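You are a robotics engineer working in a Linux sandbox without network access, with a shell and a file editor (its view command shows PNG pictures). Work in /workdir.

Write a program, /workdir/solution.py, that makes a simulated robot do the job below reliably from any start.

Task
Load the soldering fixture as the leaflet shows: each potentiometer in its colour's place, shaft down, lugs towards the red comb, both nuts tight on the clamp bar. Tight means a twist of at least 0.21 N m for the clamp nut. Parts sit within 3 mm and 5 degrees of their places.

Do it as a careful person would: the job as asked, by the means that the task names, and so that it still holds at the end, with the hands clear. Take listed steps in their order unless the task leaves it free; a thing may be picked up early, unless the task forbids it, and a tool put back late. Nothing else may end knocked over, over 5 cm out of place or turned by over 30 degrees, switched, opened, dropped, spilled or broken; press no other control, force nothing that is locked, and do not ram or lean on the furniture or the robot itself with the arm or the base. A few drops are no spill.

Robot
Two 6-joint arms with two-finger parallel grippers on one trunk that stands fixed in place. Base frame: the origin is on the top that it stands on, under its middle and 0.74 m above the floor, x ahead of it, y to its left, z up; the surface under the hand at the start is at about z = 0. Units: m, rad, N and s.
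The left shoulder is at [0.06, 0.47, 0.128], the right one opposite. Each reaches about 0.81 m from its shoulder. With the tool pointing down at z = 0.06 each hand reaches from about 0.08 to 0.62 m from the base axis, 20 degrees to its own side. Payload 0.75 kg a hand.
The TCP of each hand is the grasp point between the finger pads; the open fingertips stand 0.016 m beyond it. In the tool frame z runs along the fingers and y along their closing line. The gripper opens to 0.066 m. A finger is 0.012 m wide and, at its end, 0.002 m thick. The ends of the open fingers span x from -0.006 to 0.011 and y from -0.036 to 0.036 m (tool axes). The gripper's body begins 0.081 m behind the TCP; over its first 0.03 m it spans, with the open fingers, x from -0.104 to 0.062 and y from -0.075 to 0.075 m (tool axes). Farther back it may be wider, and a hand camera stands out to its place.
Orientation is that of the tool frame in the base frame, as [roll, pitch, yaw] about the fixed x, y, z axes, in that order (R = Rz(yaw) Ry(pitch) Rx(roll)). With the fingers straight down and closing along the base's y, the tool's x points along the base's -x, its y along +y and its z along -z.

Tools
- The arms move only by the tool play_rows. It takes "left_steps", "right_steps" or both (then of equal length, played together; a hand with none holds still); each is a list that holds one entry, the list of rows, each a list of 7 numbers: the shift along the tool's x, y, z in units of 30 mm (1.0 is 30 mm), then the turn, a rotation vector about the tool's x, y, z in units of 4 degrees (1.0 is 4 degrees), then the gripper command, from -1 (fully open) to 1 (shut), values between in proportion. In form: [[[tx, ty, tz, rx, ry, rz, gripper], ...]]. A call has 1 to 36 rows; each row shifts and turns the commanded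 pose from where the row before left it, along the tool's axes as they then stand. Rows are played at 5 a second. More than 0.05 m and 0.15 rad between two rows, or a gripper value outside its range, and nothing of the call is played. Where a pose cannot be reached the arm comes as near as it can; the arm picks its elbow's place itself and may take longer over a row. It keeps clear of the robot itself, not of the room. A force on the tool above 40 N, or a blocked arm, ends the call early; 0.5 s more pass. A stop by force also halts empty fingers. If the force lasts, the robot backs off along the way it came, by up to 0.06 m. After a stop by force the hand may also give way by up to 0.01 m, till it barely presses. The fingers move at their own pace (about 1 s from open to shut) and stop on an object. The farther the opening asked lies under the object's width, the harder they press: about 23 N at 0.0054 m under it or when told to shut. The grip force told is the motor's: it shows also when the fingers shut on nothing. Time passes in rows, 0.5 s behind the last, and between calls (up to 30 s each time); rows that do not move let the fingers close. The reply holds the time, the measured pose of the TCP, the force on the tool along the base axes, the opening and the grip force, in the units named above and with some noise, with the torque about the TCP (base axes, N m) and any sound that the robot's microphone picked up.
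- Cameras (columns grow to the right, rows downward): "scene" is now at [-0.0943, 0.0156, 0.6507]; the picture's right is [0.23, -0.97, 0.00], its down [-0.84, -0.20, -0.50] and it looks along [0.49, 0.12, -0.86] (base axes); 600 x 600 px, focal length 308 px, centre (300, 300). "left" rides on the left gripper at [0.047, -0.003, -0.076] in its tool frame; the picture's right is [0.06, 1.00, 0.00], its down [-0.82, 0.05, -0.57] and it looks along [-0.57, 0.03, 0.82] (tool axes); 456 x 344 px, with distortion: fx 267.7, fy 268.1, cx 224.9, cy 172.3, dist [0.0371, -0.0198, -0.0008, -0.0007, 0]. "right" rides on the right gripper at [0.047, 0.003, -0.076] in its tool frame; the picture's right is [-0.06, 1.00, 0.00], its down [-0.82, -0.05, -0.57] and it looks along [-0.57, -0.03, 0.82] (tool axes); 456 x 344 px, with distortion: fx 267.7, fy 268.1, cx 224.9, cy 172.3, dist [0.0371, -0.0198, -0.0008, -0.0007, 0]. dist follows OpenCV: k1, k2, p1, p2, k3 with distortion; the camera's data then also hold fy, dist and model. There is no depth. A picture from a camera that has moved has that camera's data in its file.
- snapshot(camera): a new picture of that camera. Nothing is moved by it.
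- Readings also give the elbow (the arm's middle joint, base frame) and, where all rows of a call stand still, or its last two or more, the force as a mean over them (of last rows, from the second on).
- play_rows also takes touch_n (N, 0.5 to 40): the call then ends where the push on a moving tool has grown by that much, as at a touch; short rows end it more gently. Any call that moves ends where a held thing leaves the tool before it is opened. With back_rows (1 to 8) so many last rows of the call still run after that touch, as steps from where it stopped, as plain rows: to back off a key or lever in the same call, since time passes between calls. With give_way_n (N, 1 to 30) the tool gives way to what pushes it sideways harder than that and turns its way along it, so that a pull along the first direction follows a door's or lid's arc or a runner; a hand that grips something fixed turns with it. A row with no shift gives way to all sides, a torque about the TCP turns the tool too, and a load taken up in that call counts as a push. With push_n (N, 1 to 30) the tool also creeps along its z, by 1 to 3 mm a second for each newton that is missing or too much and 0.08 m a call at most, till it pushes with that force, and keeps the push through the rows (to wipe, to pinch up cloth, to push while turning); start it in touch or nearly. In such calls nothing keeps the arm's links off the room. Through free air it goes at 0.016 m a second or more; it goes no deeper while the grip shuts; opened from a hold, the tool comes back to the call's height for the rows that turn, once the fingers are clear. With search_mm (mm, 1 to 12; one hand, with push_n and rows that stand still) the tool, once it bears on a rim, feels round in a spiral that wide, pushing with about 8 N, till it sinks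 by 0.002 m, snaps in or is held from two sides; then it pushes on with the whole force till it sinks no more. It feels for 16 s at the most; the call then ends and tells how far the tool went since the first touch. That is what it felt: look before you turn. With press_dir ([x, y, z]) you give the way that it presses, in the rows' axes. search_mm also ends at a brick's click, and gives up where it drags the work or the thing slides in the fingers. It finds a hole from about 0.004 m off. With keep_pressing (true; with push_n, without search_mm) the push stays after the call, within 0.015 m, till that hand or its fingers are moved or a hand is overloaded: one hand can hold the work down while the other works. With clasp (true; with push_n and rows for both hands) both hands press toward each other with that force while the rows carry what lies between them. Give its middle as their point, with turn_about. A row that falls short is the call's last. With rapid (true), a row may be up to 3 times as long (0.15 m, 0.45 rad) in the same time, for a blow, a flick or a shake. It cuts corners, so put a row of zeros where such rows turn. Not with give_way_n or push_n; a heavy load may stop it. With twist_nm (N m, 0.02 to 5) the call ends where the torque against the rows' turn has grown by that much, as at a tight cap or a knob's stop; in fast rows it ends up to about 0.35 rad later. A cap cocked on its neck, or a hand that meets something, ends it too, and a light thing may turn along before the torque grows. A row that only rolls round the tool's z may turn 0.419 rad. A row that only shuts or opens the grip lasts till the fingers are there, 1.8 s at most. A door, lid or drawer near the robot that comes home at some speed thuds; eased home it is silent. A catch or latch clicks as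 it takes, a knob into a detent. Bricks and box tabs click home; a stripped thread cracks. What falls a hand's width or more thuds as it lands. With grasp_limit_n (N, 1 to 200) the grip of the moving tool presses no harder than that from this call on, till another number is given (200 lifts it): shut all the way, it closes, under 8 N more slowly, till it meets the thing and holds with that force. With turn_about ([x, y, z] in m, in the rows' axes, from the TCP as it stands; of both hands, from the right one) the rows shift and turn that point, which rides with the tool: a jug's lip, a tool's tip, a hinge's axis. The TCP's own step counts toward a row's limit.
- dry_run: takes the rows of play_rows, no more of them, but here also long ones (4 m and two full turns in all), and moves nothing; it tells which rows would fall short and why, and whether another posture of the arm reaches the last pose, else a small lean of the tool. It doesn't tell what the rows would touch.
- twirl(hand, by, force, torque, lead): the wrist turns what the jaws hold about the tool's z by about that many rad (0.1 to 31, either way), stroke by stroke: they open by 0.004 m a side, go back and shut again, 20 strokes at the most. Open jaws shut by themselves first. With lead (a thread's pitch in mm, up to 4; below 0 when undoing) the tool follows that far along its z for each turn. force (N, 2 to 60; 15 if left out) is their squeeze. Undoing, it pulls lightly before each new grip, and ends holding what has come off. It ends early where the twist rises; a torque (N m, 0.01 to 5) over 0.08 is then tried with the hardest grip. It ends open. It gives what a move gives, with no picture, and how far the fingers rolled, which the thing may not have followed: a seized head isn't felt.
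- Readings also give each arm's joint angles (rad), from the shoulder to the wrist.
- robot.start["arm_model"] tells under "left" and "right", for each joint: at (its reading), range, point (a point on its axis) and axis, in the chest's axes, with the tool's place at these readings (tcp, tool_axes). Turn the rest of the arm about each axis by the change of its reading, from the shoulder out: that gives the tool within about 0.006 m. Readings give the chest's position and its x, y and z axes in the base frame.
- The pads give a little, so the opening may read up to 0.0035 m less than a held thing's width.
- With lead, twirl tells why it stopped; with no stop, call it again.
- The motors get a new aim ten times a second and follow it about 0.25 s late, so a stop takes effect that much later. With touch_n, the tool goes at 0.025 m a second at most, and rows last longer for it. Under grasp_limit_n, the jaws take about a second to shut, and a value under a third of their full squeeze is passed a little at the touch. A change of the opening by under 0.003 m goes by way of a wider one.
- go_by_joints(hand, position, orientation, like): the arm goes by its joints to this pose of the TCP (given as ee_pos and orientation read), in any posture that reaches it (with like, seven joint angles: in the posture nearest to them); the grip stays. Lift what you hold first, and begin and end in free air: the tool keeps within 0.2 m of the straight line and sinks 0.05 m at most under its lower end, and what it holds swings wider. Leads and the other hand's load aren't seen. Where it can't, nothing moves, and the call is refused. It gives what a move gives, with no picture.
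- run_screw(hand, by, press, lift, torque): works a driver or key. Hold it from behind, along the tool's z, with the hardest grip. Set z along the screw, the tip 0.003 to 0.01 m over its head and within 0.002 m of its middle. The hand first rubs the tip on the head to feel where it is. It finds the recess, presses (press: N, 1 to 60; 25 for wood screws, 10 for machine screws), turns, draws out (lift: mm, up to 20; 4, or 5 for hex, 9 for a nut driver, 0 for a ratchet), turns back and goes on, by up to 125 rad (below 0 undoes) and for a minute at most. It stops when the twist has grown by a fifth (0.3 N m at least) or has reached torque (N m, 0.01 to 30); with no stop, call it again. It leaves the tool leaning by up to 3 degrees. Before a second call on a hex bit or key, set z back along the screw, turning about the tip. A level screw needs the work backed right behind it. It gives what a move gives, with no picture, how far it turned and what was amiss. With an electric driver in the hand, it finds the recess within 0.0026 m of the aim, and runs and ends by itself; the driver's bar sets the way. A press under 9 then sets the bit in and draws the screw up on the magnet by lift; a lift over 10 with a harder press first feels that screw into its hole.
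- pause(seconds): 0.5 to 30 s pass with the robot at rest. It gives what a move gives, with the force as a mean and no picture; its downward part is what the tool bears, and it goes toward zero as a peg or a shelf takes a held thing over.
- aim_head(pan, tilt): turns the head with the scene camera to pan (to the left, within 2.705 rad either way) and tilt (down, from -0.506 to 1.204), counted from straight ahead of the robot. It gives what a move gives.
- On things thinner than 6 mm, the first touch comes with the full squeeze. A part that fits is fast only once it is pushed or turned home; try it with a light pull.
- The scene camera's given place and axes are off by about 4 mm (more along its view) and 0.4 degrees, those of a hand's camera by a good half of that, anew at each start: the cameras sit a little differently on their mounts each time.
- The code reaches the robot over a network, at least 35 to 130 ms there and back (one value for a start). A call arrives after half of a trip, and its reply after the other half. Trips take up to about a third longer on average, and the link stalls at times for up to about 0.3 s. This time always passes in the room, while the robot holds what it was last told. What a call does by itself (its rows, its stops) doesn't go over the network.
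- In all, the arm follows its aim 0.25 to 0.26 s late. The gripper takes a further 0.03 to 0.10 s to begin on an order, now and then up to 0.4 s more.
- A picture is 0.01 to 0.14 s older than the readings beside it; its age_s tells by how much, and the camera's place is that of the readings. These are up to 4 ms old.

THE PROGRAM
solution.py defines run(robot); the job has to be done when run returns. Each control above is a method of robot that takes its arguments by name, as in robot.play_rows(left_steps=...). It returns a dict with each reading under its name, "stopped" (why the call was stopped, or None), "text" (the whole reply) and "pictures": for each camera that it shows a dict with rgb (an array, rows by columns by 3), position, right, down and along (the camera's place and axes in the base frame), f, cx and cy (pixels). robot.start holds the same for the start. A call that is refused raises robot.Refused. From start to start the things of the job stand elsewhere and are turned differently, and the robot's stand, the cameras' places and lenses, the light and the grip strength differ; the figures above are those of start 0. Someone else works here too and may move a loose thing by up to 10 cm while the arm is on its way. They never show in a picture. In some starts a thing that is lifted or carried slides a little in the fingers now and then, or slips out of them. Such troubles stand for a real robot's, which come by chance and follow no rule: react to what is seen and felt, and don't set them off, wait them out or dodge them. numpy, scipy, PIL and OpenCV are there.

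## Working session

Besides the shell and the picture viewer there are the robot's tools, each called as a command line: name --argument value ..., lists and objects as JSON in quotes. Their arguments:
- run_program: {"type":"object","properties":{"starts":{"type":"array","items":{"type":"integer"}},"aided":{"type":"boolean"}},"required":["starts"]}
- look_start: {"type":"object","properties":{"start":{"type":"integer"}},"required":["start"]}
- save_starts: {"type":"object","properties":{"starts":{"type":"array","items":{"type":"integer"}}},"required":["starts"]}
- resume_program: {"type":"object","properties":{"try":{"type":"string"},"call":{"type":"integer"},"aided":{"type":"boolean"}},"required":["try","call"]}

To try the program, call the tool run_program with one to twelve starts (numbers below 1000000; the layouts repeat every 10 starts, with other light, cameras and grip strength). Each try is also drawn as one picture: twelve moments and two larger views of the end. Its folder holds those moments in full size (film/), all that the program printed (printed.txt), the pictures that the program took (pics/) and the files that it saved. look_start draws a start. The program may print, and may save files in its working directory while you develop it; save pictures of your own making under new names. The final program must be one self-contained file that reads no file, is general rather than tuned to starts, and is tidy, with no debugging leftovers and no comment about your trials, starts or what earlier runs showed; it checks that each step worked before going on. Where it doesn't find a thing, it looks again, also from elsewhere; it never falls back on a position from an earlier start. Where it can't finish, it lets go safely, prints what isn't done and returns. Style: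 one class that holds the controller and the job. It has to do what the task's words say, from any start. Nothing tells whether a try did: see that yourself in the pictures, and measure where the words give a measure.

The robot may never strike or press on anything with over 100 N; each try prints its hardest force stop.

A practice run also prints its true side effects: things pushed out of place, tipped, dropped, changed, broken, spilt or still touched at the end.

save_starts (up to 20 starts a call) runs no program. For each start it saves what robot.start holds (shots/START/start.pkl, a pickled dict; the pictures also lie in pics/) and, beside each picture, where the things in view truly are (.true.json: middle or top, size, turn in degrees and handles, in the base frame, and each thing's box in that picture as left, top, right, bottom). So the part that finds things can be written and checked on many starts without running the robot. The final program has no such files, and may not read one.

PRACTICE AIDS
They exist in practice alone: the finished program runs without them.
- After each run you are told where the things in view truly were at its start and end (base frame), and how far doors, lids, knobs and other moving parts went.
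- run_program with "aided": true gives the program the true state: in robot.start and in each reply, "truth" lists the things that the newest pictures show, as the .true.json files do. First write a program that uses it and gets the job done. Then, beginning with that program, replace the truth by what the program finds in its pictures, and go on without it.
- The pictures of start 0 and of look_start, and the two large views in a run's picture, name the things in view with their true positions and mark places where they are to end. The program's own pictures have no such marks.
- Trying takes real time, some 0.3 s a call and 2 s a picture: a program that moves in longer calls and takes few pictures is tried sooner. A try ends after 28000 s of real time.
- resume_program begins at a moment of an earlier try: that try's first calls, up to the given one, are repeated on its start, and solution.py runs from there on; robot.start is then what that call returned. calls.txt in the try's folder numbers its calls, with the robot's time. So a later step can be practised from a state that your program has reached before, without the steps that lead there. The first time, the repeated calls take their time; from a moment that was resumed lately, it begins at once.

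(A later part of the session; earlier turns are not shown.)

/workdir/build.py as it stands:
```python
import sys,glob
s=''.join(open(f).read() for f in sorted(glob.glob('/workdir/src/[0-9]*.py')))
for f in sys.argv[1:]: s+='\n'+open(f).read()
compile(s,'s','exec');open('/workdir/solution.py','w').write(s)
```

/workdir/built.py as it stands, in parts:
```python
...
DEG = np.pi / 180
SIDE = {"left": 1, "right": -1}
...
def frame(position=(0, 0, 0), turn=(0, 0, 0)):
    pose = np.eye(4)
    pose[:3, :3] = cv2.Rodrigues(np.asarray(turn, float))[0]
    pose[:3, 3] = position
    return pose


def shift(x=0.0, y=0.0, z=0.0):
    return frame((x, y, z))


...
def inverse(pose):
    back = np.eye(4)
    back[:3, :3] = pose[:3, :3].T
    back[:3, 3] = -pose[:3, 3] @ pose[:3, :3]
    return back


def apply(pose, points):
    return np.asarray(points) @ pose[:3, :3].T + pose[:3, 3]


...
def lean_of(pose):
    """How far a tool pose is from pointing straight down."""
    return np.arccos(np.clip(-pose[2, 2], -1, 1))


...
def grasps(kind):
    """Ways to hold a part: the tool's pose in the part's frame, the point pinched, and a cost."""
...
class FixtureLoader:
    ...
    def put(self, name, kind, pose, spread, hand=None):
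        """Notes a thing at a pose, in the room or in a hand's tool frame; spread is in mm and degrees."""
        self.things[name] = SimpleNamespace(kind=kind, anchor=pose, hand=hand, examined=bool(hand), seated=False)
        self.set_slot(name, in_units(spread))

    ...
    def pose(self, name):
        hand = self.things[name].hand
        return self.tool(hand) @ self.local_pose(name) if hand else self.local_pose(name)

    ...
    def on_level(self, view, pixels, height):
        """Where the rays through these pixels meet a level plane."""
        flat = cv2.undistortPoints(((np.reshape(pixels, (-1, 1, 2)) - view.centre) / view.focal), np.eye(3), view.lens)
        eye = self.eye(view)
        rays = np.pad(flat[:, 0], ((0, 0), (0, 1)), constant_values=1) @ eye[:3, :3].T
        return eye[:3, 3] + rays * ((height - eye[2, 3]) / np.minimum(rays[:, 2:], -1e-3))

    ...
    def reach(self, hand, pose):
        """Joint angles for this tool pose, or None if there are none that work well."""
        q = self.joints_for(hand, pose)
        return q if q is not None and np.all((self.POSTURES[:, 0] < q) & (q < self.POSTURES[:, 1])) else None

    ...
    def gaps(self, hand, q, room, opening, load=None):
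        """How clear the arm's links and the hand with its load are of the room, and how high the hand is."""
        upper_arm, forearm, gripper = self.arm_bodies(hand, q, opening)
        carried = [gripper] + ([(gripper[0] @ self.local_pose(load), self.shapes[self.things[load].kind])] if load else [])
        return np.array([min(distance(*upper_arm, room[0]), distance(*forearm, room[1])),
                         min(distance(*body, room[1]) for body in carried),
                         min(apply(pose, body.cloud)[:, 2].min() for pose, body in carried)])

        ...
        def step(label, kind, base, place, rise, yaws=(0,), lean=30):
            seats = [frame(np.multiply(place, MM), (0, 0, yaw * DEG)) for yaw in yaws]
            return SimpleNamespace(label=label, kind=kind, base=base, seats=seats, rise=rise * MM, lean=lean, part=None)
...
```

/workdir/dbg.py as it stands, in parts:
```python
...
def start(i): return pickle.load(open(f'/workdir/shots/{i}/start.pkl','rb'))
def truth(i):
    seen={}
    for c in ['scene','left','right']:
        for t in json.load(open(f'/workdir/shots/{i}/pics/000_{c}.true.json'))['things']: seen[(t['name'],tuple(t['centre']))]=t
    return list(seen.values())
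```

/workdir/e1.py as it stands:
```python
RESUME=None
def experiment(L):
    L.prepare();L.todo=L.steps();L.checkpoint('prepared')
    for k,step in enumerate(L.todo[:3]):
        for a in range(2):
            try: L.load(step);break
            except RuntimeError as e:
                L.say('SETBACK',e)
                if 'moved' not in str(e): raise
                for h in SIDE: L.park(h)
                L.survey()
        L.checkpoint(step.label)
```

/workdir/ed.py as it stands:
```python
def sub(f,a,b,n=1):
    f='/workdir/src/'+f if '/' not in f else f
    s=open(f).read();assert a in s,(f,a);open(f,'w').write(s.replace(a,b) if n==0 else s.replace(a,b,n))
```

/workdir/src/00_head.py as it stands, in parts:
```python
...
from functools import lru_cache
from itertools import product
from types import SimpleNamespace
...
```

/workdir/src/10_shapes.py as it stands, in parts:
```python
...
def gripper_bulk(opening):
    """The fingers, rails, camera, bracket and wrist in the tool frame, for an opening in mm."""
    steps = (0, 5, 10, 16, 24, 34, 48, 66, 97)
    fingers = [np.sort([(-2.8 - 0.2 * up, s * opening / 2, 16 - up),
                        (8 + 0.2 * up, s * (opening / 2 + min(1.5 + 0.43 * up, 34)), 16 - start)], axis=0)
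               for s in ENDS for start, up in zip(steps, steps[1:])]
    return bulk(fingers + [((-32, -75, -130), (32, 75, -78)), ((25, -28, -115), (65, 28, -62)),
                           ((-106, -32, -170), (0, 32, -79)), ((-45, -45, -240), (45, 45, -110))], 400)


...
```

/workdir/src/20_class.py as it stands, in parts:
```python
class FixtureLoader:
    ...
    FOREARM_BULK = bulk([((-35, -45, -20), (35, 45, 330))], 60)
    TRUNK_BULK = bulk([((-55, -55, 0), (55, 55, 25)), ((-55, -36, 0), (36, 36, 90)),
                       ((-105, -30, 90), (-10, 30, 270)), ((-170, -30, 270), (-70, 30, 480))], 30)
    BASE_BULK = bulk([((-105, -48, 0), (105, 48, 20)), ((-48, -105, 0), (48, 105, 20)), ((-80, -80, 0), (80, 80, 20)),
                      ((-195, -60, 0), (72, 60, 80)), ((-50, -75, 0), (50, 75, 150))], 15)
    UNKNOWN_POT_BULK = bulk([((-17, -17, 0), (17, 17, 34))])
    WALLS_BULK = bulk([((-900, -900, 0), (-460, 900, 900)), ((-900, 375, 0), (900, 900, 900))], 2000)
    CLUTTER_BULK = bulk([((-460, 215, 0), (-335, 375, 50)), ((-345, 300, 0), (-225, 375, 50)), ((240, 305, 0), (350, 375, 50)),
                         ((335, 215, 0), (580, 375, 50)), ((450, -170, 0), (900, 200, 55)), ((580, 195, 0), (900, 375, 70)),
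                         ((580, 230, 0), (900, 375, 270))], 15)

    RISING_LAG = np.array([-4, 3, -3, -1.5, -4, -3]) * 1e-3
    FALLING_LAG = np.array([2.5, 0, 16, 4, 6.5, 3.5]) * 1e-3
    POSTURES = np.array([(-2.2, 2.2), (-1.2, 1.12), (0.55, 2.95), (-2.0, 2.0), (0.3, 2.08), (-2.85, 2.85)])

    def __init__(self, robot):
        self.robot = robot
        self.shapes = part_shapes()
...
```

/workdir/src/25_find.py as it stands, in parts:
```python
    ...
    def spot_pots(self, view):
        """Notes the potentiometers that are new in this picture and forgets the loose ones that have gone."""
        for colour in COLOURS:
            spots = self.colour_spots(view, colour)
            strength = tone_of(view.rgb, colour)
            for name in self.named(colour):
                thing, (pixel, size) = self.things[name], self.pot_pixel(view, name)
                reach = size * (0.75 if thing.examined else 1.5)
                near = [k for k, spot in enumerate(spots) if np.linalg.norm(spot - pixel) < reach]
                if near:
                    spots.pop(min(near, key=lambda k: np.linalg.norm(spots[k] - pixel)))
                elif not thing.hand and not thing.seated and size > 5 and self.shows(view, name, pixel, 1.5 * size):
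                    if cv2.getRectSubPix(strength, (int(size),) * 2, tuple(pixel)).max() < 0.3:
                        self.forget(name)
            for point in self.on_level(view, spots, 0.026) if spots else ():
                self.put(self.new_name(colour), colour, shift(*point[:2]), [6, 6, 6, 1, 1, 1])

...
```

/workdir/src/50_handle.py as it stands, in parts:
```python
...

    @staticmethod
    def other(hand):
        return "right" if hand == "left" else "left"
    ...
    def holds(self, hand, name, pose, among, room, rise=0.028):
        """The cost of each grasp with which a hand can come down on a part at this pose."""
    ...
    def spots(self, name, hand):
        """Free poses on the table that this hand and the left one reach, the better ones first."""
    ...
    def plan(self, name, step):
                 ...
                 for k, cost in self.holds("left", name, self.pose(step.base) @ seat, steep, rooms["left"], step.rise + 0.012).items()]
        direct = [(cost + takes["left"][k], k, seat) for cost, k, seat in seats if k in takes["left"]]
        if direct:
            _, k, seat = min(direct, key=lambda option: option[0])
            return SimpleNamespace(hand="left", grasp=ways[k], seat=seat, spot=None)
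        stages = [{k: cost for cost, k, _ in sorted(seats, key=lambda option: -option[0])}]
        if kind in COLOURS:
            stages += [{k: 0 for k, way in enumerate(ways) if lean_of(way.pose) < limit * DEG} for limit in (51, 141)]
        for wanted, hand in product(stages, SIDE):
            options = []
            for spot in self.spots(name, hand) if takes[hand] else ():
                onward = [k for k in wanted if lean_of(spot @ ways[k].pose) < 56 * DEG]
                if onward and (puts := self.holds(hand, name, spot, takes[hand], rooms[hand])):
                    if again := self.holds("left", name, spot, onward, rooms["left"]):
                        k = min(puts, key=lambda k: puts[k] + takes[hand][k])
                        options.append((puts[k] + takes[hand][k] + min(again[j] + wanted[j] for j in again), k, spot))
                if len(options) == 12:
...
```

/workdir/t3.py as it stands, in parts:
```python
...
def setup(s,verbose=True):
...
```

```bash
cd /workdir && python - <<'E'
from ed import *
sub('20_class.py','((450, -170, 0), (900, 200, 55)), ((580, 195, 0), (900, 375, 70)),\n                         ((580, 230, 0), (900, 375, 270))]','((450, -130, 0), (900, 140, 14)), ((461, -120, 0), (900, 130, 45)),\n                         ((580, 195, 0), (900, 375, 70)), ((580, 230, 0), (900, 375, 270))]')
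sub('10_shapes.py','steps = (0, 5, 10, 16, 24, 34, 48, 66, 97)','steps = (0, 4, 9, 14, 21, 30, 41, 54, 70, 97)')
E
(python t7.py 0 2 3 4 5 > tmp/o1.txt 2>&1 &  python t7.py 6 7 8 9 > tmp/o2.txt 2>&1; wait); cat tmp/o1.txt tmp/o2.txt | grep -vE "lean (0|10) -> seat.*routes \[[2-4], [2-4]\]"
```

```text
== start 0
  comb 289 -279 -0 -0 0 3 right lean 0 -> 86 62 0 0 0 100 roll 0.6 -0.2 routes [3, 3] 0.9 0.7
  green 4 132 343 0 0 0 21 left lean 20 -> seat roll 0.1 1.8 routes [3, 3] 0.5 1.0
  clamp 219 -198 0 -0 -0 13 right lean 0 -> 98 2 0 0 0 100 roll 0.8 -0.3 routes [2, 3] 0.8 0.5
== start 2
  nest 403 -125 -0 -0 -0 0 right lean 0 -> 98 -46 0 0 0 90 roll 0.8 -0.1 routes [2, 3] 0.8 1.1
  comb 340 -267 -0 -0 0 -10 right lean 0 -> 98 -10 0 0 0 90 roll 0.8 -0.1 routes [2, 3] 1.0 0.6
  green 3 194 542 0 0 0 -38 left lean 30 -> seat roll 0.5 0.5 routes [3, 0, 3] 0.4 1.4
  blue 8 84 337 0 0 0 16 left lean 40 -> seat roll -0.0 1.4 routes [3, 4] 0.4 1.0
  clamp 348 -183 0 0 -0 -5 right lean 0 -> 122 38 0 0 0 90 roll 0.9 -0.1 routes [2, 0, 0, 0] 0.9 3.1
  nut 10 326 -67 0 0 0 -0 left lean 10 -> 122 122 0 0 0 -45 roll -0.6 -0.1 routes [3, 4] 1.1 1.1
== start 3
  comb 293 -243 -0 -0 0 3 right lean 0 -> 158 -10 0 0 0 80 roll 0.7 -0.0 routes [2, 3] 1.2 0.5
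  green 1 545 412 0 0 0 24 left lean 20 -> seat roll -1.8 -0.9 routes [3, 4] 0.4 0.9
  blue 7 123 303 0 0 0 105 left lean 20 -> seat roll 0.1 -2.4 routes [3, 3] 0.5 1.0
  clamp 132 -174 -0 0 0 -3 right lean 0 -> 98 14 0 0 0 90 roll 1.4 -0.1 routes [3, 3] 0.9 0.7
  nut 9 401 -51 0 -0 0 0 left lean 20 -> 134 146 0 -0 -0 -90 roll -2.4 -1.0 routes [3, 3] 1.0 1.0
== start 4
  nest 337 -113 -0 0 -0 3 right lean 0 -> 98 14 0 0 0 80 roll 0.9 0.1 routes [2, 3] 1.1 0.7
  comb 305 -236 -0 -0 0 13 right lean 0 -> 110 62 0 0 0 150 roll 0.5 -1.1 routes [2, 3] 0.9 0.4
== start 5
  nest 318 -105 0 -0 -0 -2 left lean 42 -> 86 134 0 0 0 110 roll 1.7 -0.2 routes [3, 5] 0.7 1.5
  comb 358 -239 -0 -0 -0 24 right lean 0 -> 110 38 0 0 0 110 roll 0.2 -0.4 routes [2, 3] 1.0 0.5
  FAIL green 2 337 296 0 0 0 143 no hand can bring the green potentiometer for place 2 to its place
  clamp 327 -150 -0 0 0 1 right lean 0 -> 110 38 0 0 0 90 roll 0.9 -0.1 routes [2, 4] 0.8 1.0
== start 6
  comb 285 -213 -0 -0 0 -1 right lean 0 -> 122 -10 0 0 0 80 roll 0.9 0.0 routes [2, 3] 1.0 0.7
  blue 8 166 337 0 0 0 -28 left lean 20 -> seat roll -0.2 0.6 routes [3, 3] 0.6 0.7
  clamp 320 -137 -0 -0 0 2 right lean 0 -> 146 -34 0 0 0 100 roll 0.9 -0.4 routes [2, 3] 0.9 0.5
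== start 7
  comb 373 -157 -0 -0 0 1 right lean 0 -> 122 -10 0 0 0 100 roll 0.8 -0.3 routes [2, 3] 1.1 0.6
  clamp 365 -114 0 0 -0 -2 right lean 0 -> 98 -46 0 0 0 90 roll 0.9 -0.1 routes [2, 4] 0.8 0.8
  nut 9 370 -223 0 -0 0 0 right lean 0 -> 182 2 0 0 0 0 roll -0.4 0.3 routes [3, 4] 2.2 0.9
== start 8
  nest 260 -121 0 -0 -0 -2 left lean 42 -> 62 158 0 0 0 140 roll 1.6 -0.5 routes [3, 4] 0.8 1.4
  comb 339 -233 -0 -0 0 2 right lean 0 -> 98 -22 0 0 0 90 roll 0.7 -0.1 routes [2, 3] 0.9 0.6
  clamp 290 -178 0 0 -0 4 right lean 0 -> 98 -10 0 0 0 90 roll 0.8 -0.1 routes [2, 4] 0.7 1.1
  nut 9 153 293 0 -0 0 -0 left lean 10 -> 134 -10 0 0 0 0 roll -0.0 -0.3 routes [4, 3] 1.7 0.9
== start 9
  comb 280 -273 -0 -0 0 -2 right lean 0 -> 98 26 0 0 0 90 roll 0.8 -0.1 routes [2, 3] 1.2 0.7
  clamp 239 -190 0 0 0 -8 right lean 0 -> 134 -46 0 0 0 80 roll 1.1 0.0 routes [2, 3] 0.9 0.4
```

```bash
cd /workdir && cat > t8.py <<'E'
from t3 import *
L,v,E=setup(start(5))
n='green 2';print(apply(inverse(L.pose('plate')),L.pose(n)[:3,3])*1e3,[t for t in truth(5) if 'green' in t['name']])
L.put(n,'green',frame(L.pose(n)[:3,3],(0,0,143*DEG)),[1]*6)
for nest in (0,1):
  if nest:L.put('nest','nest',L.pose('plate')@shift(z=.01),[1]*6)
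  room=L.room('left',[n,*SIDE])
  for k,w in enumerate(grasps('green')):
    if lean_of(w.pose)>.9:continue
    q=L.reach('left',L.pose(n)@w.pose)
    if q is not None and (g:=L.gaps('left',q,room,.027)*1e3)[1]>-1.5:print(nest,k,round(lean_of(w.pose)/DEG),w.cost,g,L.gaps('left',q,room,.022)[1]*1e3)
E
python t8.py
```

```text
[-167.92  -10.15   -0.  ] [{'name': 'green potentiometer', 'centre': [0.179, 0.236, 0.016], 'size': [0.016, 0.028, 0.032], 'yaw': -158.0, 'tilt': 0, 'foot_top_z': [0.0, 0.032]}, {'name': 'green potentiometer', 'centre': [0.341, 0.518, 0.016], 'size': [0.016, 0.028, 0.032], 'yaw': -62.0, 'tilt': 0, 'foot_top_z': [0.0, 0.032]}, {'name': 'green potentiometer', 'centre': [0.349, 0.308, 0.016], 'size': [0.016, 0.028, 0.032], 'yaw': 143.0, 'tilt': 0, 'foot_top_z': [0.0, 0.032]}, {'name': 'green potentiometer', 'centre': [0.387, 0.034, 0.016], 'size': [0.016, 0.028, 0.032], 'yaw': -58.0, 'tilt': 0, 'foot_top_z': [0.0, 0.032], 'box': [283, 114, 306, 142]}]
0 44 10 0 [30.    0.65 21.99] 0.6467173067261787
0 45 10 1 [30.    1.2  24.95] 1.199867248754205
0 46 10 1.2 [30.    1.24 20.95] 1.2434208454213946
0 50 20 0 [30.    4.5  21.15] 5.228239250663319
0 51 20 1 [30.    5.36 24.  ] 6.044225183039616
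0 52 20 1.2 [30.    5.36 20.  ] 6.044230850552942
0 56 30 0 [30.    6.32 20.5 ] 7.26847129090551
0 57 30 1 [30.    7.32 23.17] 8.43454035617699
0 58 30 1.2 [30.    7.32 19.17] 8.434591730003927
0 62 40 0 [30.    6.71 20.07] 8.234765657692977
0 63 40 1 [30.    7.99 22.48] 9.499935446346225
0 64 40 1.2 [30.    7.99 18.48] 8.681844924440579
0 92 50 0 [30.    2.95 19.86] 2.947081678313916
0 93 50 1 [30.    5.05 21.96] 5.054193311377617
0 94 50 1.2 [30.    1.05 17.96] 1.0541933255408393
0 124 0 0.7 [30.    3.38 23.  ] 3.3769289963718334
0 125 0 1.7 [30.    3.38 26.  ] 3.377190213817813
0 126 10 1.7 [30.   10.4  24.95] 10.424918905195621
0 128 20 1.7 [30.   13.07 24.  ] 13.068102901698643
0 169 10 0 [30.    0.65 21.99] 0.6467173067261198
0 170 10 1 [30.    1.2  24.95] 1.1998672487541877
0 171 10 1.2 [30.    1.24 20.95] 1.2434208454214883
0 175 20 0 [30.    4.5  21.15] 5.228239250663214
0 176 20 1 [30.    5.36 24.  ] 6.044225183039587
0 177 20 1.2 [30.    5.36 20.  ] 6.044230850552913
0 181 30 0 [30.    6.32 20.5 ] 7.2684712909054365
0 182 30 1 [30.    7.32 23.17] 8.434540356177106
0 183 30 1.2 [30.    7.32 19.17] 8.434591730004058
0 187 40 0 [30.    3.03 20.07] 3.0268439561247225
0 188 40 1 [30.    5.44 22.48] 5.442074724662086
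0 189 40 1.2 [30.    1.44 18.48] 1.442074738825256
1 45 10 1 [30.   -0.88 24.95] -0.36598238813326245
1 51 20 1 [30.   -0.39 24.  ] 0.3758318251649801
1 52 20 1.2 [30.   -1.35 20.  ] 0.16035937213687568
1 56 30 0 [30.   -1.33 20.5 ] -0.16076359561181808
1 57 30 1 [30.   -0.28 23.17] 1.2339341360931289
1 58 30 1.2 [30.   -0.68 19.17] 0.8337737785483468
1 62 40 0 [30.   -1.29 20.07] 0.22133450631414697
1 63 40 1 [30.   -0.01 22.48] 1.4999354463462178
1 64 40 1.2 [30.   -0.01 18.48] 1.499888645199371
1 92 50 0 [30.   -1.13 19.86] 0.3880661527987106
1 93 50 1 [30.    0.4  21.96] 1.911834392749806
1 94 50 1.2 [30.    0.4  17.96] 1.0541933255408393
1 124 0 0.7 [30.  -0.7 23. ] -1.2239113505727248
1 125 0 1.7 [30.  -0.7 26. ] -1.2236559379588188
1 126 10 1.7 [30.   -0.62 24.95] -0.6193218211523674
1 128 20 1.7 [30.   -0.27 24.  ] -0.34200401600312236
1 170 10 1 [30.   -0.88 24.95] -0.3659823881331514
1 176 20 1 [30.   -0.39 24.  ] 0.3758318251649857
1 177 20 1.2 [30.   -1.35 20.  ] 0.16035937213690343
1 181 30 0 [30.   -1.33 20.5 ] -0.1607635956118736
1 182 30 1 [30.   -0.28 23.17] 1.2339341360932399
1 183 30 1.2 [30.   -0.68 19.17] 0.83377377854843
1 187 40 0 [30.   -1.29 20.07] 0.22133450631414697
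1 188 40 1 [30.   -0.01 22.48] 1.4999354463461345
1 189 40 1.2 [30.   -0.01 18.48] 1.442074738825256
```

```bash
cd /workdir && python - <<'E'
from ed import *
s=open('src/50_handle.py').read()
a=s.index('        for wanted, hand in product(stages, SIDE):');b=s.index('    @staticmethod\n    def blindness')
s=s[:a]+'''        for wanted in stages:
            options = [option for hand in SIDE if takes[hand]
                       for option in islice(self.stopovers(name, hand, takes[hand], wanted, rooms), 10)]
            if options:
                _, hand, k, spot = min(options, key=lambda option: option[0])
                return SimpleNamespace(hand=hand, grasp=ways[k], seat=None, spot=spot)
        raise RuntimeError(f"no hand can bring {step.label} to its place")

    def stopovers(self, name, hand, takes, wanted, rooms):
        """Spots where a hand can leave a part so that the left one gets a wanted grasp: cost, hand, grasp, spot."""
        ways = grasps(self.things[name].kind)
        for rank, spot in enumerate(self.spots(name, hand)):
            onward = [k for k in wanted if lean_of(spot @ ways[k].pose) < 56 * DEG]
            if onward and (puts := self.holds(hand, name, spot, takes, rooms[hand])):
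                if again := self.holds("left", name, spot, onward, rooms["left"]):
                    k = min(puts, key=lambda k: puts[k] + takes[k])
                    yield puts[k] + takes[k] + min(again[j] + wanted[j] for j in again) + 0.03 * rank, hand, k, spot

'''+s[b:]
open('src/50_handle.py','w').write(s)
sub('00_head.py','import product','import islice, product')
sub('25_find.py','self.on_level(view, spots, 0.026)','self.on_level(view, spots, 0.02)')
E
python build.py dev.py e1.py
```

```text
(no output)
```

run_program --starts '[0]'

```text
start 0: the program ran to its end; ended at 226 s after 143 calls; force stops 0; side effects: none; picture: runs/006_start0/film.png
truly, at the start (base frame, m): nest bar middle [0.205, -0.105, 0.013], turned -4.0 degrees; clamp bar middle [0.225, -0.197, 0.007], turned 13.0 degrees; lead comb middle [0.294, -0.278, 0.014], turned -177.0 degrees; green potentiometer middle [0.141, 0.342, 0.016], turned 21.0 degrees; green potentiometer middle [0.395, 0.313, 0.016], turned 61.0 degrees; blue potentiometer middle [0.352, 0.523, 0.016], turned 94.0 degrees; green potentiometer middle [0.389, 0.175, 0.016], turned 38.0 degrees; blue potentiometer middle [0.44, 0.332, 0.016], turned -13.0 degrees; blue potentiometer middle [0.343, 0.28, 0.016], turned 44.0 degrees; green potentiometer middle [0.247, 0.542, 0.016], turned 86.0 degrees; blue potentiometer middle [0.157, 0.233, 0.016], turned -151.0 degrees; clamp nut middle [0.138, 0.082, 0.008], turned 68.0 degrees; clamp nut middle [0.377, 0.122, 0.008], turned 94.0 degrees; thumb nut middle [0.403, -0.468, 0.008], turned 90.0 degrees; thumb nut middle [0.338, -0.468, 0.008], turned 90.0 degrees; spacer middle [0.273, -0.468, 0.017], turned 90.0 degrees
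truly, at the end (base frame, m): nest bar middle [0.206, -0.105, 0.013], turned -4.0 degrees; clamp bar middle [0.225, -0.197, 0.007], turned 13.0 degrees; green potentiometer middle [0.395, 0.313, 0.016], turned 61.0 degrees; green potentiometer middle [0.097, -0.103, 0.018], turned -5.0 degrees; blue potentiometer middle [0.44, 0.332, 0.016], turned -13.0 degrees; blue potentiometer middle [0.343, 0.28, 0.016], turned 44.0 degrees; blue potentiometer middle [0.157, 0.233, 0.016], turned -151.0 degrees; clamp nut middle [0.138, 0.082, 0.008], turned 68.0 degrees; clamp nut middle [0.377, 0.122, 0.008], turned 94.0 degrees; dimmer board middle [0.308, -0.365, 0.029], turned 0.0 degrees; spacer middle [0.273, -0.468, 0.017], turned 90.0 degrees; thumb nut middle [0.338, -0.468, 0.008], turned 90.0 degrees; thumb nut middle [0.403, -0.468, 0.008], turned 90.0 degrees; spacer middle [0.208, -0.468, 0.017], turned 90.0 degrees; eyelet box middle [0.558, -0.373, 0.028], turned -94.0 degrees; dimmer panel middle [0.398, -0.66, 0.024], turned -90.0 degrees
mm [-0.33  1.58 -2.62] F [0.2, -3.1, 1.6]
[125 208s]   glide l 1  dq [ 0.63 -3.32  4.01 -3.1   2.26  0.94] miss mm [-0.34  1.21  0.52] F [0.5, -6.3, -0.4]
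[126 208s]   glide l 1  dq [-0.04 -4.38  5.37 -1.9  -6.58 -0.35] miss mm [-0.35 -0.26  0.96] F [1.5, -7.5, -0.2]
[127 209s]   glide l 1  dq [-0.02 -2.08 -1.01  3.35  7.6  -0.03] miss mm [0.51 1.17 1.25] F [0.1, 1.1, -1.6]
[128 211s]   glide l 3 touch dq [-0.71 -3.14 -8.41  1.72  2.98 -0.52] miss mm [ 0.07 -1.75  4.42] F [-0.7, 2.7, 0.5]
[128 211s] entered 0.89 0.64 0.55 -0.89 -0.10 -0.09 -0.09
[129 213s]   glide l 5  dq [-1.72  5.94 -2.97  0.03 -3.66 -0.59] miss mm [-0.86 -1.19 -2.3 ] F [-0.4, -0.5, -2.7]
[130 213s]   fit 47 ['left'] {'nest': 0.97, 'clamp': 0.99, 'green 2': 0.97} dl 0.91 0.10 -0.25 0.10 -0.02 -0.16 | in hand -0.00 -0.01 0.04 -0.06 0.01 0.02
[131 215s]   glide l 4  dq [-0.64 -5.38 -9.31  0.67  8.5  -3.9 ] miss mm [-0.17 -0.9   5.84] F [-0.9, 4.4, 0.1]
[132 215s]   fit 48 ['left'] {'nest': 0.96, 'clamp': 0.93, 'green 2': 0.95} dl 0.03 0.16 -0.12 0.04 -0.03 -0.05 | in hand -0.00 0.02 0.02 0.01 0.01 0.01
[132 215s] enter from -0.29 -0.01 10.88 -0.32 -0.01 0.26
[133 215s]   glide l 1  dq [ 0.48  0.18 -8.75 -0.96  2.11 -4.43] miss mm [ 0.24 -1.7   2.69] F [-1.5, 5.8, -0.4]
[134 216s]   glide l 1  dq [ 1.8  -0.4  -1.82 -0.39 -3.19  7.79] miss mm [ 1.03 -1.02  0.91] F [-0.1, 4.4, 0.1]
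[135 217s]   glide l 1  dq [ 0.24 -0.68  0.44 -0.85 -2.3   2.69] miss mm [ 0.01 -0.39  0.31] F [-0.4, -1.5, 1.5]
[136 218s]   glide l 1  dq [ 0.16 -0.43  1.98 -0.1   0.97 -5.79] miss mm [ 0.03  0.65 -0.42] F [-0.3, 2.4, 1.4]
[137 219s]   glide l 1  dq [-0.09 -0.82  2.93 -0.32  0.05 -2.6 ] miss mm [-0.17  0.66 -0.48] F [-0.9, 5.1, 0.1]
[138 220s]   glide l 1  dq [-0.55  2.4  -1.36  1.56  2.16  0.29] miss mm [-0.04  0.24 -0.99] F [-0.1, 5.9, -0.2]
[139 221s]   glide l 3 touch dq [ 0.12 -0.43 -1.52 -0.39 -1.73  0.62] miss mm [ 0.06 -0.75  0.78] F [-0.5, 5.8, 0.1]
[139 221s] entered 3.4 0.02 0.11 -3.40 0.89 0.36 -0.13
[140 223s]   glide l 6 touch dq [  0.57  -0.53 -12.92  -0.59   6.33  -0.66] miss mm [ 0.39 -2.18  4.28] F [0.4, 0.4, 12.9]
[140 223s] release green 2 0.57 -2.43 2.77 -0.41 -0.03 0.07
[141 224s]   grip left 0.027 0.0274 0.0
[142 226s]   glide l 5  dq [-0.67 -1.63  6.12  0.09 -5.48  0.81] miss mm [-0.38  0.29 -0.91] F [0.5, 0.6, -2.5]
[143 226s]   fit 49 ['left'] {'nest': 0.77, 'clamp': 0.98, 'green 2': 0.98} dl 1.30 -0.43 -0.07 0.02 -0.24 -0.05
[143 226s] CHECKPOINT the green potentiometer for place 1 143
```

```bash
cd /workdir && cut -c1-260 runs/006_start0/printed.txt | head -150
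```

```text
[0 0s]   fit 1 ['left'] {'finger-1': 1.0, 'finger1': 0.99} dl 0.00 0.00 0.00 0.00 0.00 0.00
[0 0s]   fit 2 ['right'] {'finger-1': 0.98, 'finger1': 0.98} dr 0.00 0.00 0.00 0.00 0.00 0.00
[0 0s]   fit 3 ['scene'] {'plate': 0.99}
[0 0s]   fit 4 ['scene'] {'leaflet': 0.99}
[0 0s]   fit 5 ['scene'] {'rack': 1.0}
[1 2s]   route right 0.018 2 [ 330. -420.  280.] [ 0.18 -0.27  1.68 -0.    1.73  0.18] 0.0
[2 4s]   glide r 5  dq [ 3.31 -1.42  9.41  0.07 -5.03  2.9 ] miss mm [-0.82  0.79 -2.4 ] F [-0.1, -0.5, -2.9]
[3 4s]   fit 6 ['scene'] {'plate': 0.99, 'rack': 1.0}
[3 4s]   fit 7 ['scene'] {'nest': 0.88}
[3 4s]   fit 8 ['scene'] {'comb': 0.95}
[3 4s]   fit 9 ['scene'] {'clamp': 0.98}
[3 4s]   fit 10 ['scene'] {'nut 9': 1.0}
[3 4s]   fit 11 ['scene'] {'nut 10': 1.0}
[3 4s]   route right 0.018 2 [ 212.55 -123.84  240.2 ] [ 1.16  0.06  1.45 -0.    1.63  0.63] 0.0
[4 11s]   glide r 10  dq [ -0.28   0.7  -15.48   2.14   2.34   0.86] miss mm [0.68 2.34 4.39] F [-1.5, -4.7, -2.7]
[5 11s]   fit 12 ['right'] {'plate': 1.0, 'nest': 0.95, 'comb': 1.0, 'clamp': 0.94, 'nut 9': 1.0, 'nut 10': 1.0} dr 4.82 -3.51 -0.36 -0.13 0.66 1.96
[5 11s]   route right 0.018 2 [214.08 -74.43 149.4 ] [ 1.32  0.1   1.75 -0.29  1.05  0.87] 0.0
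[6 13s]   glide r 7  dq [-11.73  -2.76   7.07  11.76   1.48 -20.84] miss mm [ 2.16 -3.67 -1.81] F [0.1, 1.1, 3.0]
[7 13s]   fit 13 ['right'] {'plate': 1.0, 'nest': 0.99, 'clamp': 1.0, 'nut 9': 0.91} dr -0.34 0.57 0.73 -0.05 0.18 0.05
[7 13s]   route right 0.018 2 [ 245.32 -139.18  144.97] [1.02 0.21 1.59 0.07 1.49 0.45] 0.0
[8 16s]   glide r 7  dq [ 5.62 -1.85  9.24 -6.49 -3.57  9.35] miss mm [-1.7  -1.18 -1.92] F [-2.1, -4.3, -1.1]
[9 16s]   fit 14 ['right'] {'plate': 1.0, 'nest': 1.0, 'comb': 0.93, 'clamp': 0.74, 'nut 9': 1.0} dr 0.15 0.15 0.00 0.10 0.01 -0.04
[9 16s]   route right 0.018 2 [ 212.53 -131.52  144.57] [ 1.15  0.08  1.75 -0.01  1.3  -0.63] 0.0
[10 19s]   glide r 12  dq [  8.78   8.06   1.28 -14.97  -3.77   4.16] miss mm [-0.15  0.66 -3.36] F [2.0, 4.4, 0.8]
[11 19s]   fit 15 ['right'] {'plate': 1.0, 'nest': 1.0, 'nut 10': 1.0} dr 1.32 -0.08 0.57 -0.07 -0.04 0.06
[11 19s]   route right 0.018 2 [ 330. -420.  280.] [ 0.19 -0.27  1.68 -0.01  1.72  0.16] 0.0
[12 24s]   glide r 17  dq [-5.6   3.38 -6.97  7.48  6.27  3.39] miss mm [0.33 0.01 1.15] F [0.8, -0.1, -1.9]
[13 24s]   route left 0.018 2 [283.93 304.23 242.92] [-0.54 -0.13  1.69 -0.14  1.8  -0.56] 0.0
[14 26s]   glide l 6  dq [  2.04 -10.57   5.77   1.63  -1.14   2.32] miss mm [-1.3   1.8   1.35] F [-2.2, 1.4, -2.2]
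[15 26s]   fit 16 ['left'] {'plate': 0.88, 'rack': 1.0} dl 3.84 -10.46 1.41 2.65 -0.70 0.29
[15 26s]   route left 0.018 2 [275.36 343.21 152.9 ] [-0.32 -0.38  2.23 -0.23  1.25  1.33] 0.0
[16 31s]   glide l 16  dq [-2.72 12.42 -3.23 -2.81  1.03 -3.01] miss mm [ 0.48 -1.43 -1.99] F [2.9, -1.3, 0.1]
[17 31s]   fit 17 ['left'] {'plate': 0.91, 'rack': 1.0, 'nest': 0.67, 'comb': 0.79, 'clamp': 0.59, 'nut 9': 0.94, 'nut 10': 0.95} dl 0.92 -1.21 -0.69 -0.48 -0.21 0.19
[17 31s]   route left 0.018 2 [287.85 294.4  133.02] [-0.55 -0.01  1.93 -0.1   1.49 -0.51] 0.0
[18 35s]   glide l 16  dq [-4.04  7.02 -7.33  0.42 -0.92 -0.41] miss mm [ 1.36 -2.12 -0.37] F [-2.4, 2.9, -1.0]
[19 35s]   fit 18 ['left'] {'plate': 0.9, 'rack': 0.99} dl 1.40 0.26 0.50 0.12 -0.08 0.01
[19 35s]   route left 0.018 2 [229.15   9.53 131.87] [-1.29  0.33  1.48  0.31  1.13 -0.87] 0.0
[20 38s]   glide l 10  dq [ 3.46  7.39 -9.39 -1.64  2.5  -2.81] miss mm [ 1.91 -1.34 -0.64] F [-1.3, 4.0, -0.1]
[21 38s]   fit 19 ['left'] {'plate': 1.0, 'nest': 1.0, 'comb': 0.9, 'clamp': 0.96, 'nut 9': 0.87} dl -3.76 4.94 2.61 -0.49 0.19 -0.02
[21 38s] CHECKPOINT prepared 21
[21 38s] plan nest 203.41 -106.04 -0.05 0.00 -0.02 -4.18 left grasp -4.12 0.00 21.41 179.32 -0.00 15.69 seat 0.1
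[21 38s]   route left 0.018 3 [ 199.29 -105.74   49.36] [-1.38  0.98  0.59  0.2   1.56  1.83] 0.3
[22 45s]   glide l 28  dq [ -1.21   9.77 -12.56   0.18  15.06   4.68] miss mm [-0.88  1.11 -2.02] F [-1.7, 8.6, -0.5]
[24 45s]   fit 20 ['left', 'scene'] {'plate': 1.0, 'rack': 1.0, 'nest': 0.99, 'comb': 0.96, 'clamp': 1.0, 'nut 10': 1.0} dl -0.28 0.30 1.42 -0.17 -0.06 -0.04
[24 45s] SETBACK the nest part has been moved
[24 45s]   route left 0.018 3 [330. 420. 280.] [-0.18 -0.24  1.65  0.03  1.77 -0.18] 0.3
[25 53s]   glide l 31  dq [ -6.73 -19.46  28.55   5.86 -11.69 -10.11] miss mm [-5.05  0.16 -3.05] F [3.7, -1.1, 2.1]
[26 53s]   fit 21 ['scene'] {'plate': 0.99, 'rack': 0.99, 'nest': 0.88, 'comb': 0.96, 'clamp': 0.99, 'nut 9': 1.0, 'nut 10': 1.0}
[26 53s]   fit 22 ['scene'] {'nest': 0.88}
[26 53s]   fit 23 ['scene'] {'comb': 0.94}
[26 53s]   fit 24 ['scene'] {'clamp': 0.99}
[26 53s] plan nest 203.17 -106.41 0.00 -0.00 -0.00 -4.33 left grasp -4.12 0.00 21.41 179.32 -0.00 15.69 seat 0.1
[26 53s]   route left 0.018 3 [ 199.05 -106.1    49.41] [-1.38  0.99  0.57  0.2   1.57  1.83] 0.3
[27 64s]   glide l 31  dq [ 0.39 -5.76 12.06 -3.55  0.27  0.12] miss mm [-0.83  1.85 -0.44] F [-1.4, 8.0, -0.5]
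[29 64s]   fit 25 ['left', 'scene'] {'plate': 1.0, 'rack': 1.0, 'nest': 0.99, 'comb': 0.95, 'clamp': 1.0, 'nut 10': 1.0} dl -0.26 0.16 0.27 -0.08 -0.01 -0.01
[29 64s] SETBACK the nest part has been moved
[29 64s]   route left 0.018 3 [330. 420. 280.] [-0.18 -0.24  1.65  0.04  1.77 -0.18] 0.3
[30 72s]   glide l 31  dq [10.15 13.08 -9.17  2.88  3.51 11.35] miss mm [ 3.23  2.95 -0.97] F [3.0, -0.6, 1.8]
[31 72s]   fit 26 ['scene'] {'plate': 0.99, 'rack': 0.99, 'nest': 0.87, 'comb': 0.95, 'clamp': 0.99, 'nut 9': 1.0, 'nut 10': 1.0}
[31 72s]   fit 27 ['scene'] {'nest': 0.88}
[31 72s]   fit 28 ['scene'] {'comb': 0.96}
[31 72s]   fit 29 ['scene'] {'clamp': 0.99}
[31 72s] CHECKPOINT the nest bar 31
[31 72s] plan comb 292.16 -279.06 -0.00 -0.00 0.00 2.50 right grasp 2.60 0.00 22.00 0.00 180.00 0.00 spot 86.00 74.00 0.00 0.00 0.00 90.00 0.9
[31 72s]   route right 0.018 3 [ 294.76 -278.95   50.  ] [ 0.69  0.01  2.2  -0.01  0.92  0.61] 0.3
[32 81s]   glide r 13  dq [ 5.04 -5.73  0.65 -2.07 -0.79 13.99] miss mm [-0.49  1.15  1.58] F [1.3, 0.1, 2.9]
[34 81s]   fit 30 ['right', 'scene'] {'plate': 0.99, 'rack': 1.0, 'nest': 0.88, 'comb': 0.9, 'clamp': 0.99, 'nut 9': 1.0, 'nut 10': 1.0} dr 0.21 -0.35 -0.32 -0.03 -0.19 0.03
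[35 83s]   glide r 5  dq [ -0.6    7.59  -5.31  -2.57  -0.46 -13.54] miss mm [ 1.45  0.46 -1.13] F [1.0, 0.6, 1.9]
[36 84s]   glide r 1  dq [-0.47 -0.24  4.33  0.86 -4.3  -0.42] miss mm [-0.64 -0.56 -0.89] F [0.2, 2.0, -0.2]
[37 85s]   glide r 1  dq [-0.4  -0.2   5.04  4.49  3.19 -4.1 ] miss mm [-2.38 -1.25 -1.03] F [-1.5, -2.1, -0.3]
[38 86s]   glide r 1  dq [-1.98  0.64 -3.78  2.09  1.15 -6.6 ] miss mm [1.13 0.56 0.65] F [-2.5, -1.9, -0.7]
[39 87s]   glide r 1  dq [-1.83 -2.08 -1.51 -2.61 -0.21  5.43] miss mm [ 1.27 -0.18  0.97] F [-1.9, -1.2, -0.3]
[40 88s]   grip right 0 0.0135 23.0
[41 90s]   glide r 5  dq [ 1.6  -0.01 -3.3   1.4   9.05  1.62] miss mm [-0.89  0.19  0.81] F [-0.4, -0.7, -4.8]
[41 90s]   route right 0.018 3 [86.   78.13 53.07] [ 1.52  0.79  0.92 -0.01  1.42 -0.08] 0.4
[42 96s]   glide r 21  dq [ 0.4  11.6  -7.49  0.07  3.61  2.03] miss mm [-0.21  0.21 -4.18] F [-0.1, -8.0, -1.5]
[44 96s]   fit 31 ['right', 'scene'] {'plate': 0.97, 'rack': 1.0, 'nest': 0.96, 'comb': 0.97, 'clamp': 0.95, 'nut 9': 1.0, 'nut 10': 0.89} dr 0.72 -0.42 -1.30 -0.01 0.08 0.02 | in hand 0.19 -0.08 0.69 0.22 0.09 0.23
[45 98s]   glide r 4  dq [-0.76 -0.55 -0.83  0.39  3.51 -3.63] miss mm [ 0.33 -0.44  0.55] F [-0.5, 2.6, 1.3]
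[46 99s]   glide r 1  dq [ 0.63  4.54 -2.53  0.05  1.6  -2.74] miss mm [-0.36 -0.1  -1.76] F [0.8, 2.1, 0.4]
[47 100s]   glide r 1  dq [ 1.46  0.49  8.75 -3.68 -2.83  5.97] miss mm [-0.15 -1.82 -2.81] F [0.5, -6.7, -1.7]
[48 101s]   glide r 1  dq [ 1.35  0.48  4.26  4.7  -4.13 -3.02] miss mm [-1.67 -0.3  -1.52] F [-0.4, -6.9, -1.0]
[49 102s]   glide r 1  dq [ 0.08 -0.37 -0.93  4.5  -0.89  0.82] miss mm [-0.9   0.5   0.47] F [-1.1, -7.6, -2.5]
[50 103s]   glide r 4 touch dq [-2.2  -5.5   8.5  -4.78 -6.7  -1.41] miss mm [ 2.12 -0.45  0.56] F [-0.4, -2.2, 7.8]
[50 103s] release comb 0.00 0.00 -0.65 -0.02 -0.24 -0.08
[51 105s]   grip right 0.025 0.0254 0.1
[52 107s]   glide r 5  dq [ 0.37 -9.87 -1.12  0.34 -0.48  1.87] miss mm [-0.24  1.14  5.78] F [0.0, 0.3, -3.2]
[52 107s] plan comb 87.24 74.66 0.00 0.00 0.00 90.00 left grasp -2.60 0.00 22.00 -180.00 0.00 0.00 seat 0.1
[52 107s]   route right 0.018 3 [ 330. -420.  280.] [ 0.19 -0.27  1.68 -0.01  1.71  0.15] 0.2
[53 113s]   glide r 21  dq [ 9.33  5.51 13.65  0.1  -4.3   5.63] miss mm [-0.96  2.41 -5.54] F [4.6, 0.7, 2.5]
[53 113s]   route left 0.018 3 [87.24 72.06 50.  ] [-1.49  0.28  1.81  0.03  1.09  0.08] 0.3
[54 118s]   glide l 19  dq [ 0.98 -7.82  1.75 -2.99  1.73  1.32] miss mm [-0.17  0.34  2.66] F [0.6, -0.8, 1.9]
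[56 118s]   fit 32 ['left', 'scene'] {'plate': 1.0, 'rack': 1.0, 'nest': 0.93, 'comb': 0.89, 'clamp': 0.98, 'nut 9': 1.0, 'nut 10': 0.93} dl -3.10 -1.04 -0.49 0.08 -0.33 0.22
[57 120s]   glide l 1  dq [ 4.07  1.52 -3.78 -1.32  2.89  1.31] miss mm [ 1.44 -0.5   0.37] F [-1.1, -0.7, 1.3]
[58 121s]   glide l 4  dq [-0.44 -2.42  4.23 -0.12 -8.45 -5.87] miss mm [-0.16 -0.39 -0.08] F [0.3, 0.2, 1.2]
[59 122s]   glide l 1  dq [-0.14  2.48  2.28 -0.84  5.36  4.07] miss mm [-0.4   2.15 -1.53] F [1.2, 0.4, 1.7]
[60 123s]   glide l 1  dq [-2.86  0.18  3.68  2.5  -1.79 -1.04] miss mm [-0.81  0.95 -0.98] F [0.6, 3.2, 0.1]
[61 124s]   glide l 1  dq [-3.42  0.41 -1.74  1.51 -2.7  -0.22] miss mm [-1.   -1.24  0.26] F [0.0, 3.8, 0.0]
[62 125s]   glide l 1  dq [-1.62 -0.73 -7.   -3.    5.14  1.33] miss mm [-0.99 -1.73  2.02] F [-0.5, 3.4, 0.6]
[63 126s]   grip left 0 0.0135 23.1
[64 128s]   glide l 5  dq [ 3.01  2.71 -5.87  0.16 -0.4   7.26] miss mm [ 1.4  -1.79  0.45] F [-0.7, -0.3, -3.7]
[64 128s]   route left 0.018 3 [230.48 134.46  64.14] [-1.09  0.2   1.88  0.03  1.1  -2.66] 0.4
[65 135s]   glide l 32  dq [ 0.62 -5.37  5.28 -4.78 -1.16  4.89] miss mm [-1.12  0.82  0.65] F [1.3, -2.3, -2.7]
[65 135s]   route right 0.018 2 [210.92 -53.71  98.77] [ 1.28  0.1   2.   -0.23  0.54  0.36] 0.0
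[66 139s]   glide r 13  dq [ -2.15 -20.27   1.7  -11.86   4.67  10.81] miss mm [ 2.   -1.36  8.18] F [1.1, 0.4, 2.0]
[69 139s]   fit 33 ['left', 'right', 'scene'] {'plate': 0.99, 'rack': 0.99, 'nest': 0.88, 'comb': 0.89, 'clamp': 0.99, 'nut 9': 0.81, 'nut 10': 0.89} dl -0.05 1.04 0.61 -0.05 0.11 -0.04 dr -0.23 -0.29 0.84 -0.06 -0.12 0.03 | in hand -1.92 -0.10 -0.16 0.21 0.14
[70 142s]   glide l 4  dq [-2.95  2.58  0.59  2.1   1.03 -3.06] miss mm [-0.96  0.17 -1.14] F [-1.3, 2.6, -0.9]
[73 142s]   fit 34 ['left', 'right', 'scene'] {'plate': 0.99, 'rack': 0.97, 'nest': 0.88, 'comb': 0.9, 'clamp': 1.0, 'nut 9': 0.77, 'nut 10': 0.95} dl -0.09 -0.03 -0.02 0.01 -0.01 0.01 dr 0.07 0.52 0.14 -0.04 0.01 -0.05 | in hand 0.52 0.02 0.20 0.03 -0.00 -0.0
[73 142s] enter from 0.13 0.33 3.93 0.07 0.35 -0.15
[74 143s]   glide l 1  dq [-2.13  2.75 -5.52  4.18  5.99 -3.06] miss mm [ 0.17 -0.53  0.37] F [2.1, -3.9, -2.6]
[75 144s]   glide l 1  dq [-0.45 -1.32  3.57 -2.56 -5.49  3.55] miss mm [-0.56 -0.23 -0.41] F [1.8, -4.4, -1.0]
[76 145s]   glide l 1  dq [ 0.58 -2.09  2.34  3.09 -2.41 -8.41] miss mm [0.56 0.52 0.19] F [1.7, -2.8, -2.9]
[77 146s]   glide l 1  dq [ 2.13  0.05  1.39 -3.17 -6.2   1.99] miss mm [ 0.6  -0.52 -0.36] F [1.8, -4.4, -1.9]
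[78 147s]   glide l 1  dq [ 2.64 -0.43  1.17 -4.58 -4.7   8.53] miss mm [ 0.47 -0.38 -0.12] F [2.5, -3.6, -1.7]
[79 148s]   glide l 1  dq [-4.32 -2.57  2.57  4.67  2.53 -3.43] miss mm [-1.33  0.68  0.31] F [0.0, -1.7, -3.0]
[80 149s]   glide l 3 touch dq [-0.85 -6.   -0.21 -0.64 -3.15  2.56] miss mm [ 0.17 -1.26  2.32] F [-0.5, 0.8, 2.1]
[80 149s] entered 3.29 -0.63 -1.70 -3.29 0.63 0.28 -0.37
[81 151s]   glide l 5 touch dq [-3.18 -5.31 -2.04  5.01  8.51 -5.78] miss mm [-0.57  0.22  2.53] F [0.3, -1.1, 11.5]
[81 151s] release comb -0.30 -0.49 1.02 0.18 0.17 -0.01
[82 152s]   grip left 0.025 0.0254 0.0
[83 154s]   glide l 5  dq [ 2.23 -1.8  -4.02  1.06  3.05  5.45] miss mm [ 1.33 -0.29  1.74] F [-0.3, 0.5, -2.7]
[84 154s]   fit 35 ['left'] {'plate': 1.0, 'rack': 1.0, 'comb': 0.89} dl -0.16 -0.02 0.26 -0.03 0.03 -0.02
[84 154s] CHECKPOINT the comb 84
[84 154s]   route right 0.018 2 [ 330. -420.  280.] [ 0.18 -0.27  1.68 -0.01  1.72  0.15] 0.0
[85 158s]   glide r 13  dq [ -8.91  -3.63  10.45  -0.61  -7.47 -10.23] miss mm [-0.18 -2.63 -2.1 ] F [0.3, 1.0, -3.4]
[85 158s]   route left 0.018 3 [377.73 179.29  86.84] [-0.73  0.34  1.58  0.04  1.26 -2.3 ] 0.3
[86 161s]   glide l 10  dq [-0.6  -3.28  6.37  0.43 -4.03 -3.35] miss mm [-0.87  0.52 -0.36] F [-3.0, 2.7, -0.1]
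[87 161s]   fit 36 ['left'] {'plate': 0.83, 'rack': 1.0} dl 1.09 0.37 0.52 -0.18 -0.10 -0.04
[87 161s]   fit 37 ['left'] {'green 2': 0.99} dl -0.04 0.02 0.08 -0.00 -0.01 0.00
[87 161s]   fit 38 ['left'] {'green 2': 0.99} dl -0.27 0.20 0.69 -0.01 -0.09 0.05
[87 161s]   fit 39 ['left'] {'blue 7': 1.0} dl -0.04 0.02 0.05 0.00 -0.00 0.00
[87 161s] plan green 2 383.04 177.36 0.03 0.05 0.02 38.05 left grasp -0.00 -0.13 42.24 122.05 122.05 -10.68 seat 0.2
[87 161s]   route left 0.018 3 [383.15 177.23  70.27] [-0.71  0.28  1.75 -0.01  0.99  0.22] 0.4
[88 169s]   glide l 26  dq [-0.3   6.4  -6.03 -0.58  8.5   5.13] miss mm [-0.22 -0.16 -1.28] F [0.9, -1.1, 2.0]
[89 169s]   fit 40 ['left'] {'plate': 1.0, 'green 2': 1.0, 'nut 9': 0.6} dl -1.70 0.16 1.53 -0.09 -0.09 0.04
[90 170s]   glide l 5  dq [-0.76 -1.84  3.97  5.43 -2.5  -5.26] miss mm [-0.25  0.89 -0.3 ] F [0.5, -1.3, 1.9]
[91 171s]   glide l 1  dq [ 0.05 -1.4   0.9  -0.15  1.35 -2.34] miss mm [-0.36  0.3   0.31] F [0.4, -0.4, 1.7]
[92 172s]   glide l 1  dq [ 0.02 -0.52  0.43  0.01  2.36 -2.49] miss mm [-0.44  0.37  0.02] F [0.5, -0.5, 1.6]
[93 173s]   glide l 1  dq [-0.36  2.01 -0.23  1.53 -1.32 -2.16] miss mm [ 0.18 -0.04 -0.79] F [1.0, 0.0, 1.6]
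[94 174s]   grip left 0 0.0155 23.2
[95 176s]   glide l 5  dq [-0.14  1.09 -3.31 -6.16 -0.38  4.49] miss mm [ 0.17 -1.54  0.59] F [-0.5, -0.5, -2.6]
[95 176s]   route left 0.018 3 [ 94.83 -98.46  77.37] [-1.49  0.69  1.04  0.    1.28  0.16] 0.5
[96 181s]   glide l 19  dq [ -1.68   7.06 -10.12   4.32  10.47  -8.29] miss mm [-0.14 -0.03 -1.05] F [0.2, 4.8, -0.1]
[97 181s]   fit 41 ['left'] {'nest': 1.0, 'clamp': 0.95, 'green 2': 0.95} dl 0.60 0.43 -0.48 -0.13 -0.03 0.14 | in hand -0.09 -0.93 0.77 -1.81 0.17 0.11
[98 183s]   glide l 5  dq [  0.82  -5.43  15.21   2.73 -10.21  -1.88] miss mm [ 0.88  1.45 -1.57] F [0.0, 6.6, -0.2]
[99 183s]   fit 42 ['left'] {'nest': 0.98, 'clamp': 0.97, 'green 2': 0.97} dl -0.49 -0.28 0.16 0.05 -0.12 0.01 | in hand 0.04 -0.23 0.08 -0.53 -0.04 0.02
[99 183s] enter from 0.52 1.60 3.38 -0.63 -0.14 0.17
[100 184s]   glide l 1  dq [-0.47  1.46 -3.66 -2.78  5.22  4.19] miss mm [-0.83  0.16  0.22] F [0.3, 6.8, -1.8]
[101 185s]   glide l 1  dq [ 0.23  2.74 -2.69 -3.39  1.64  6.63] miss mm [-0.5  -0.21 -0.72] F [-1.3, 5.6, -1.0]
[102 185s]   glide l 1  dq [-0.03  0.28 -0.46 -0.77 -0.93  0.06] miss mm [-0.14 -0.29  0.02] F [-0.7, 3.4, 0.3]
[103 186s]   glide l 1  dq [ 0.16  0.01 -0.02 -0.81 -1.39  0.07] miss mm [-0.04 -0.28  0.04] F [1.1, 2.8, 0.3]
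```

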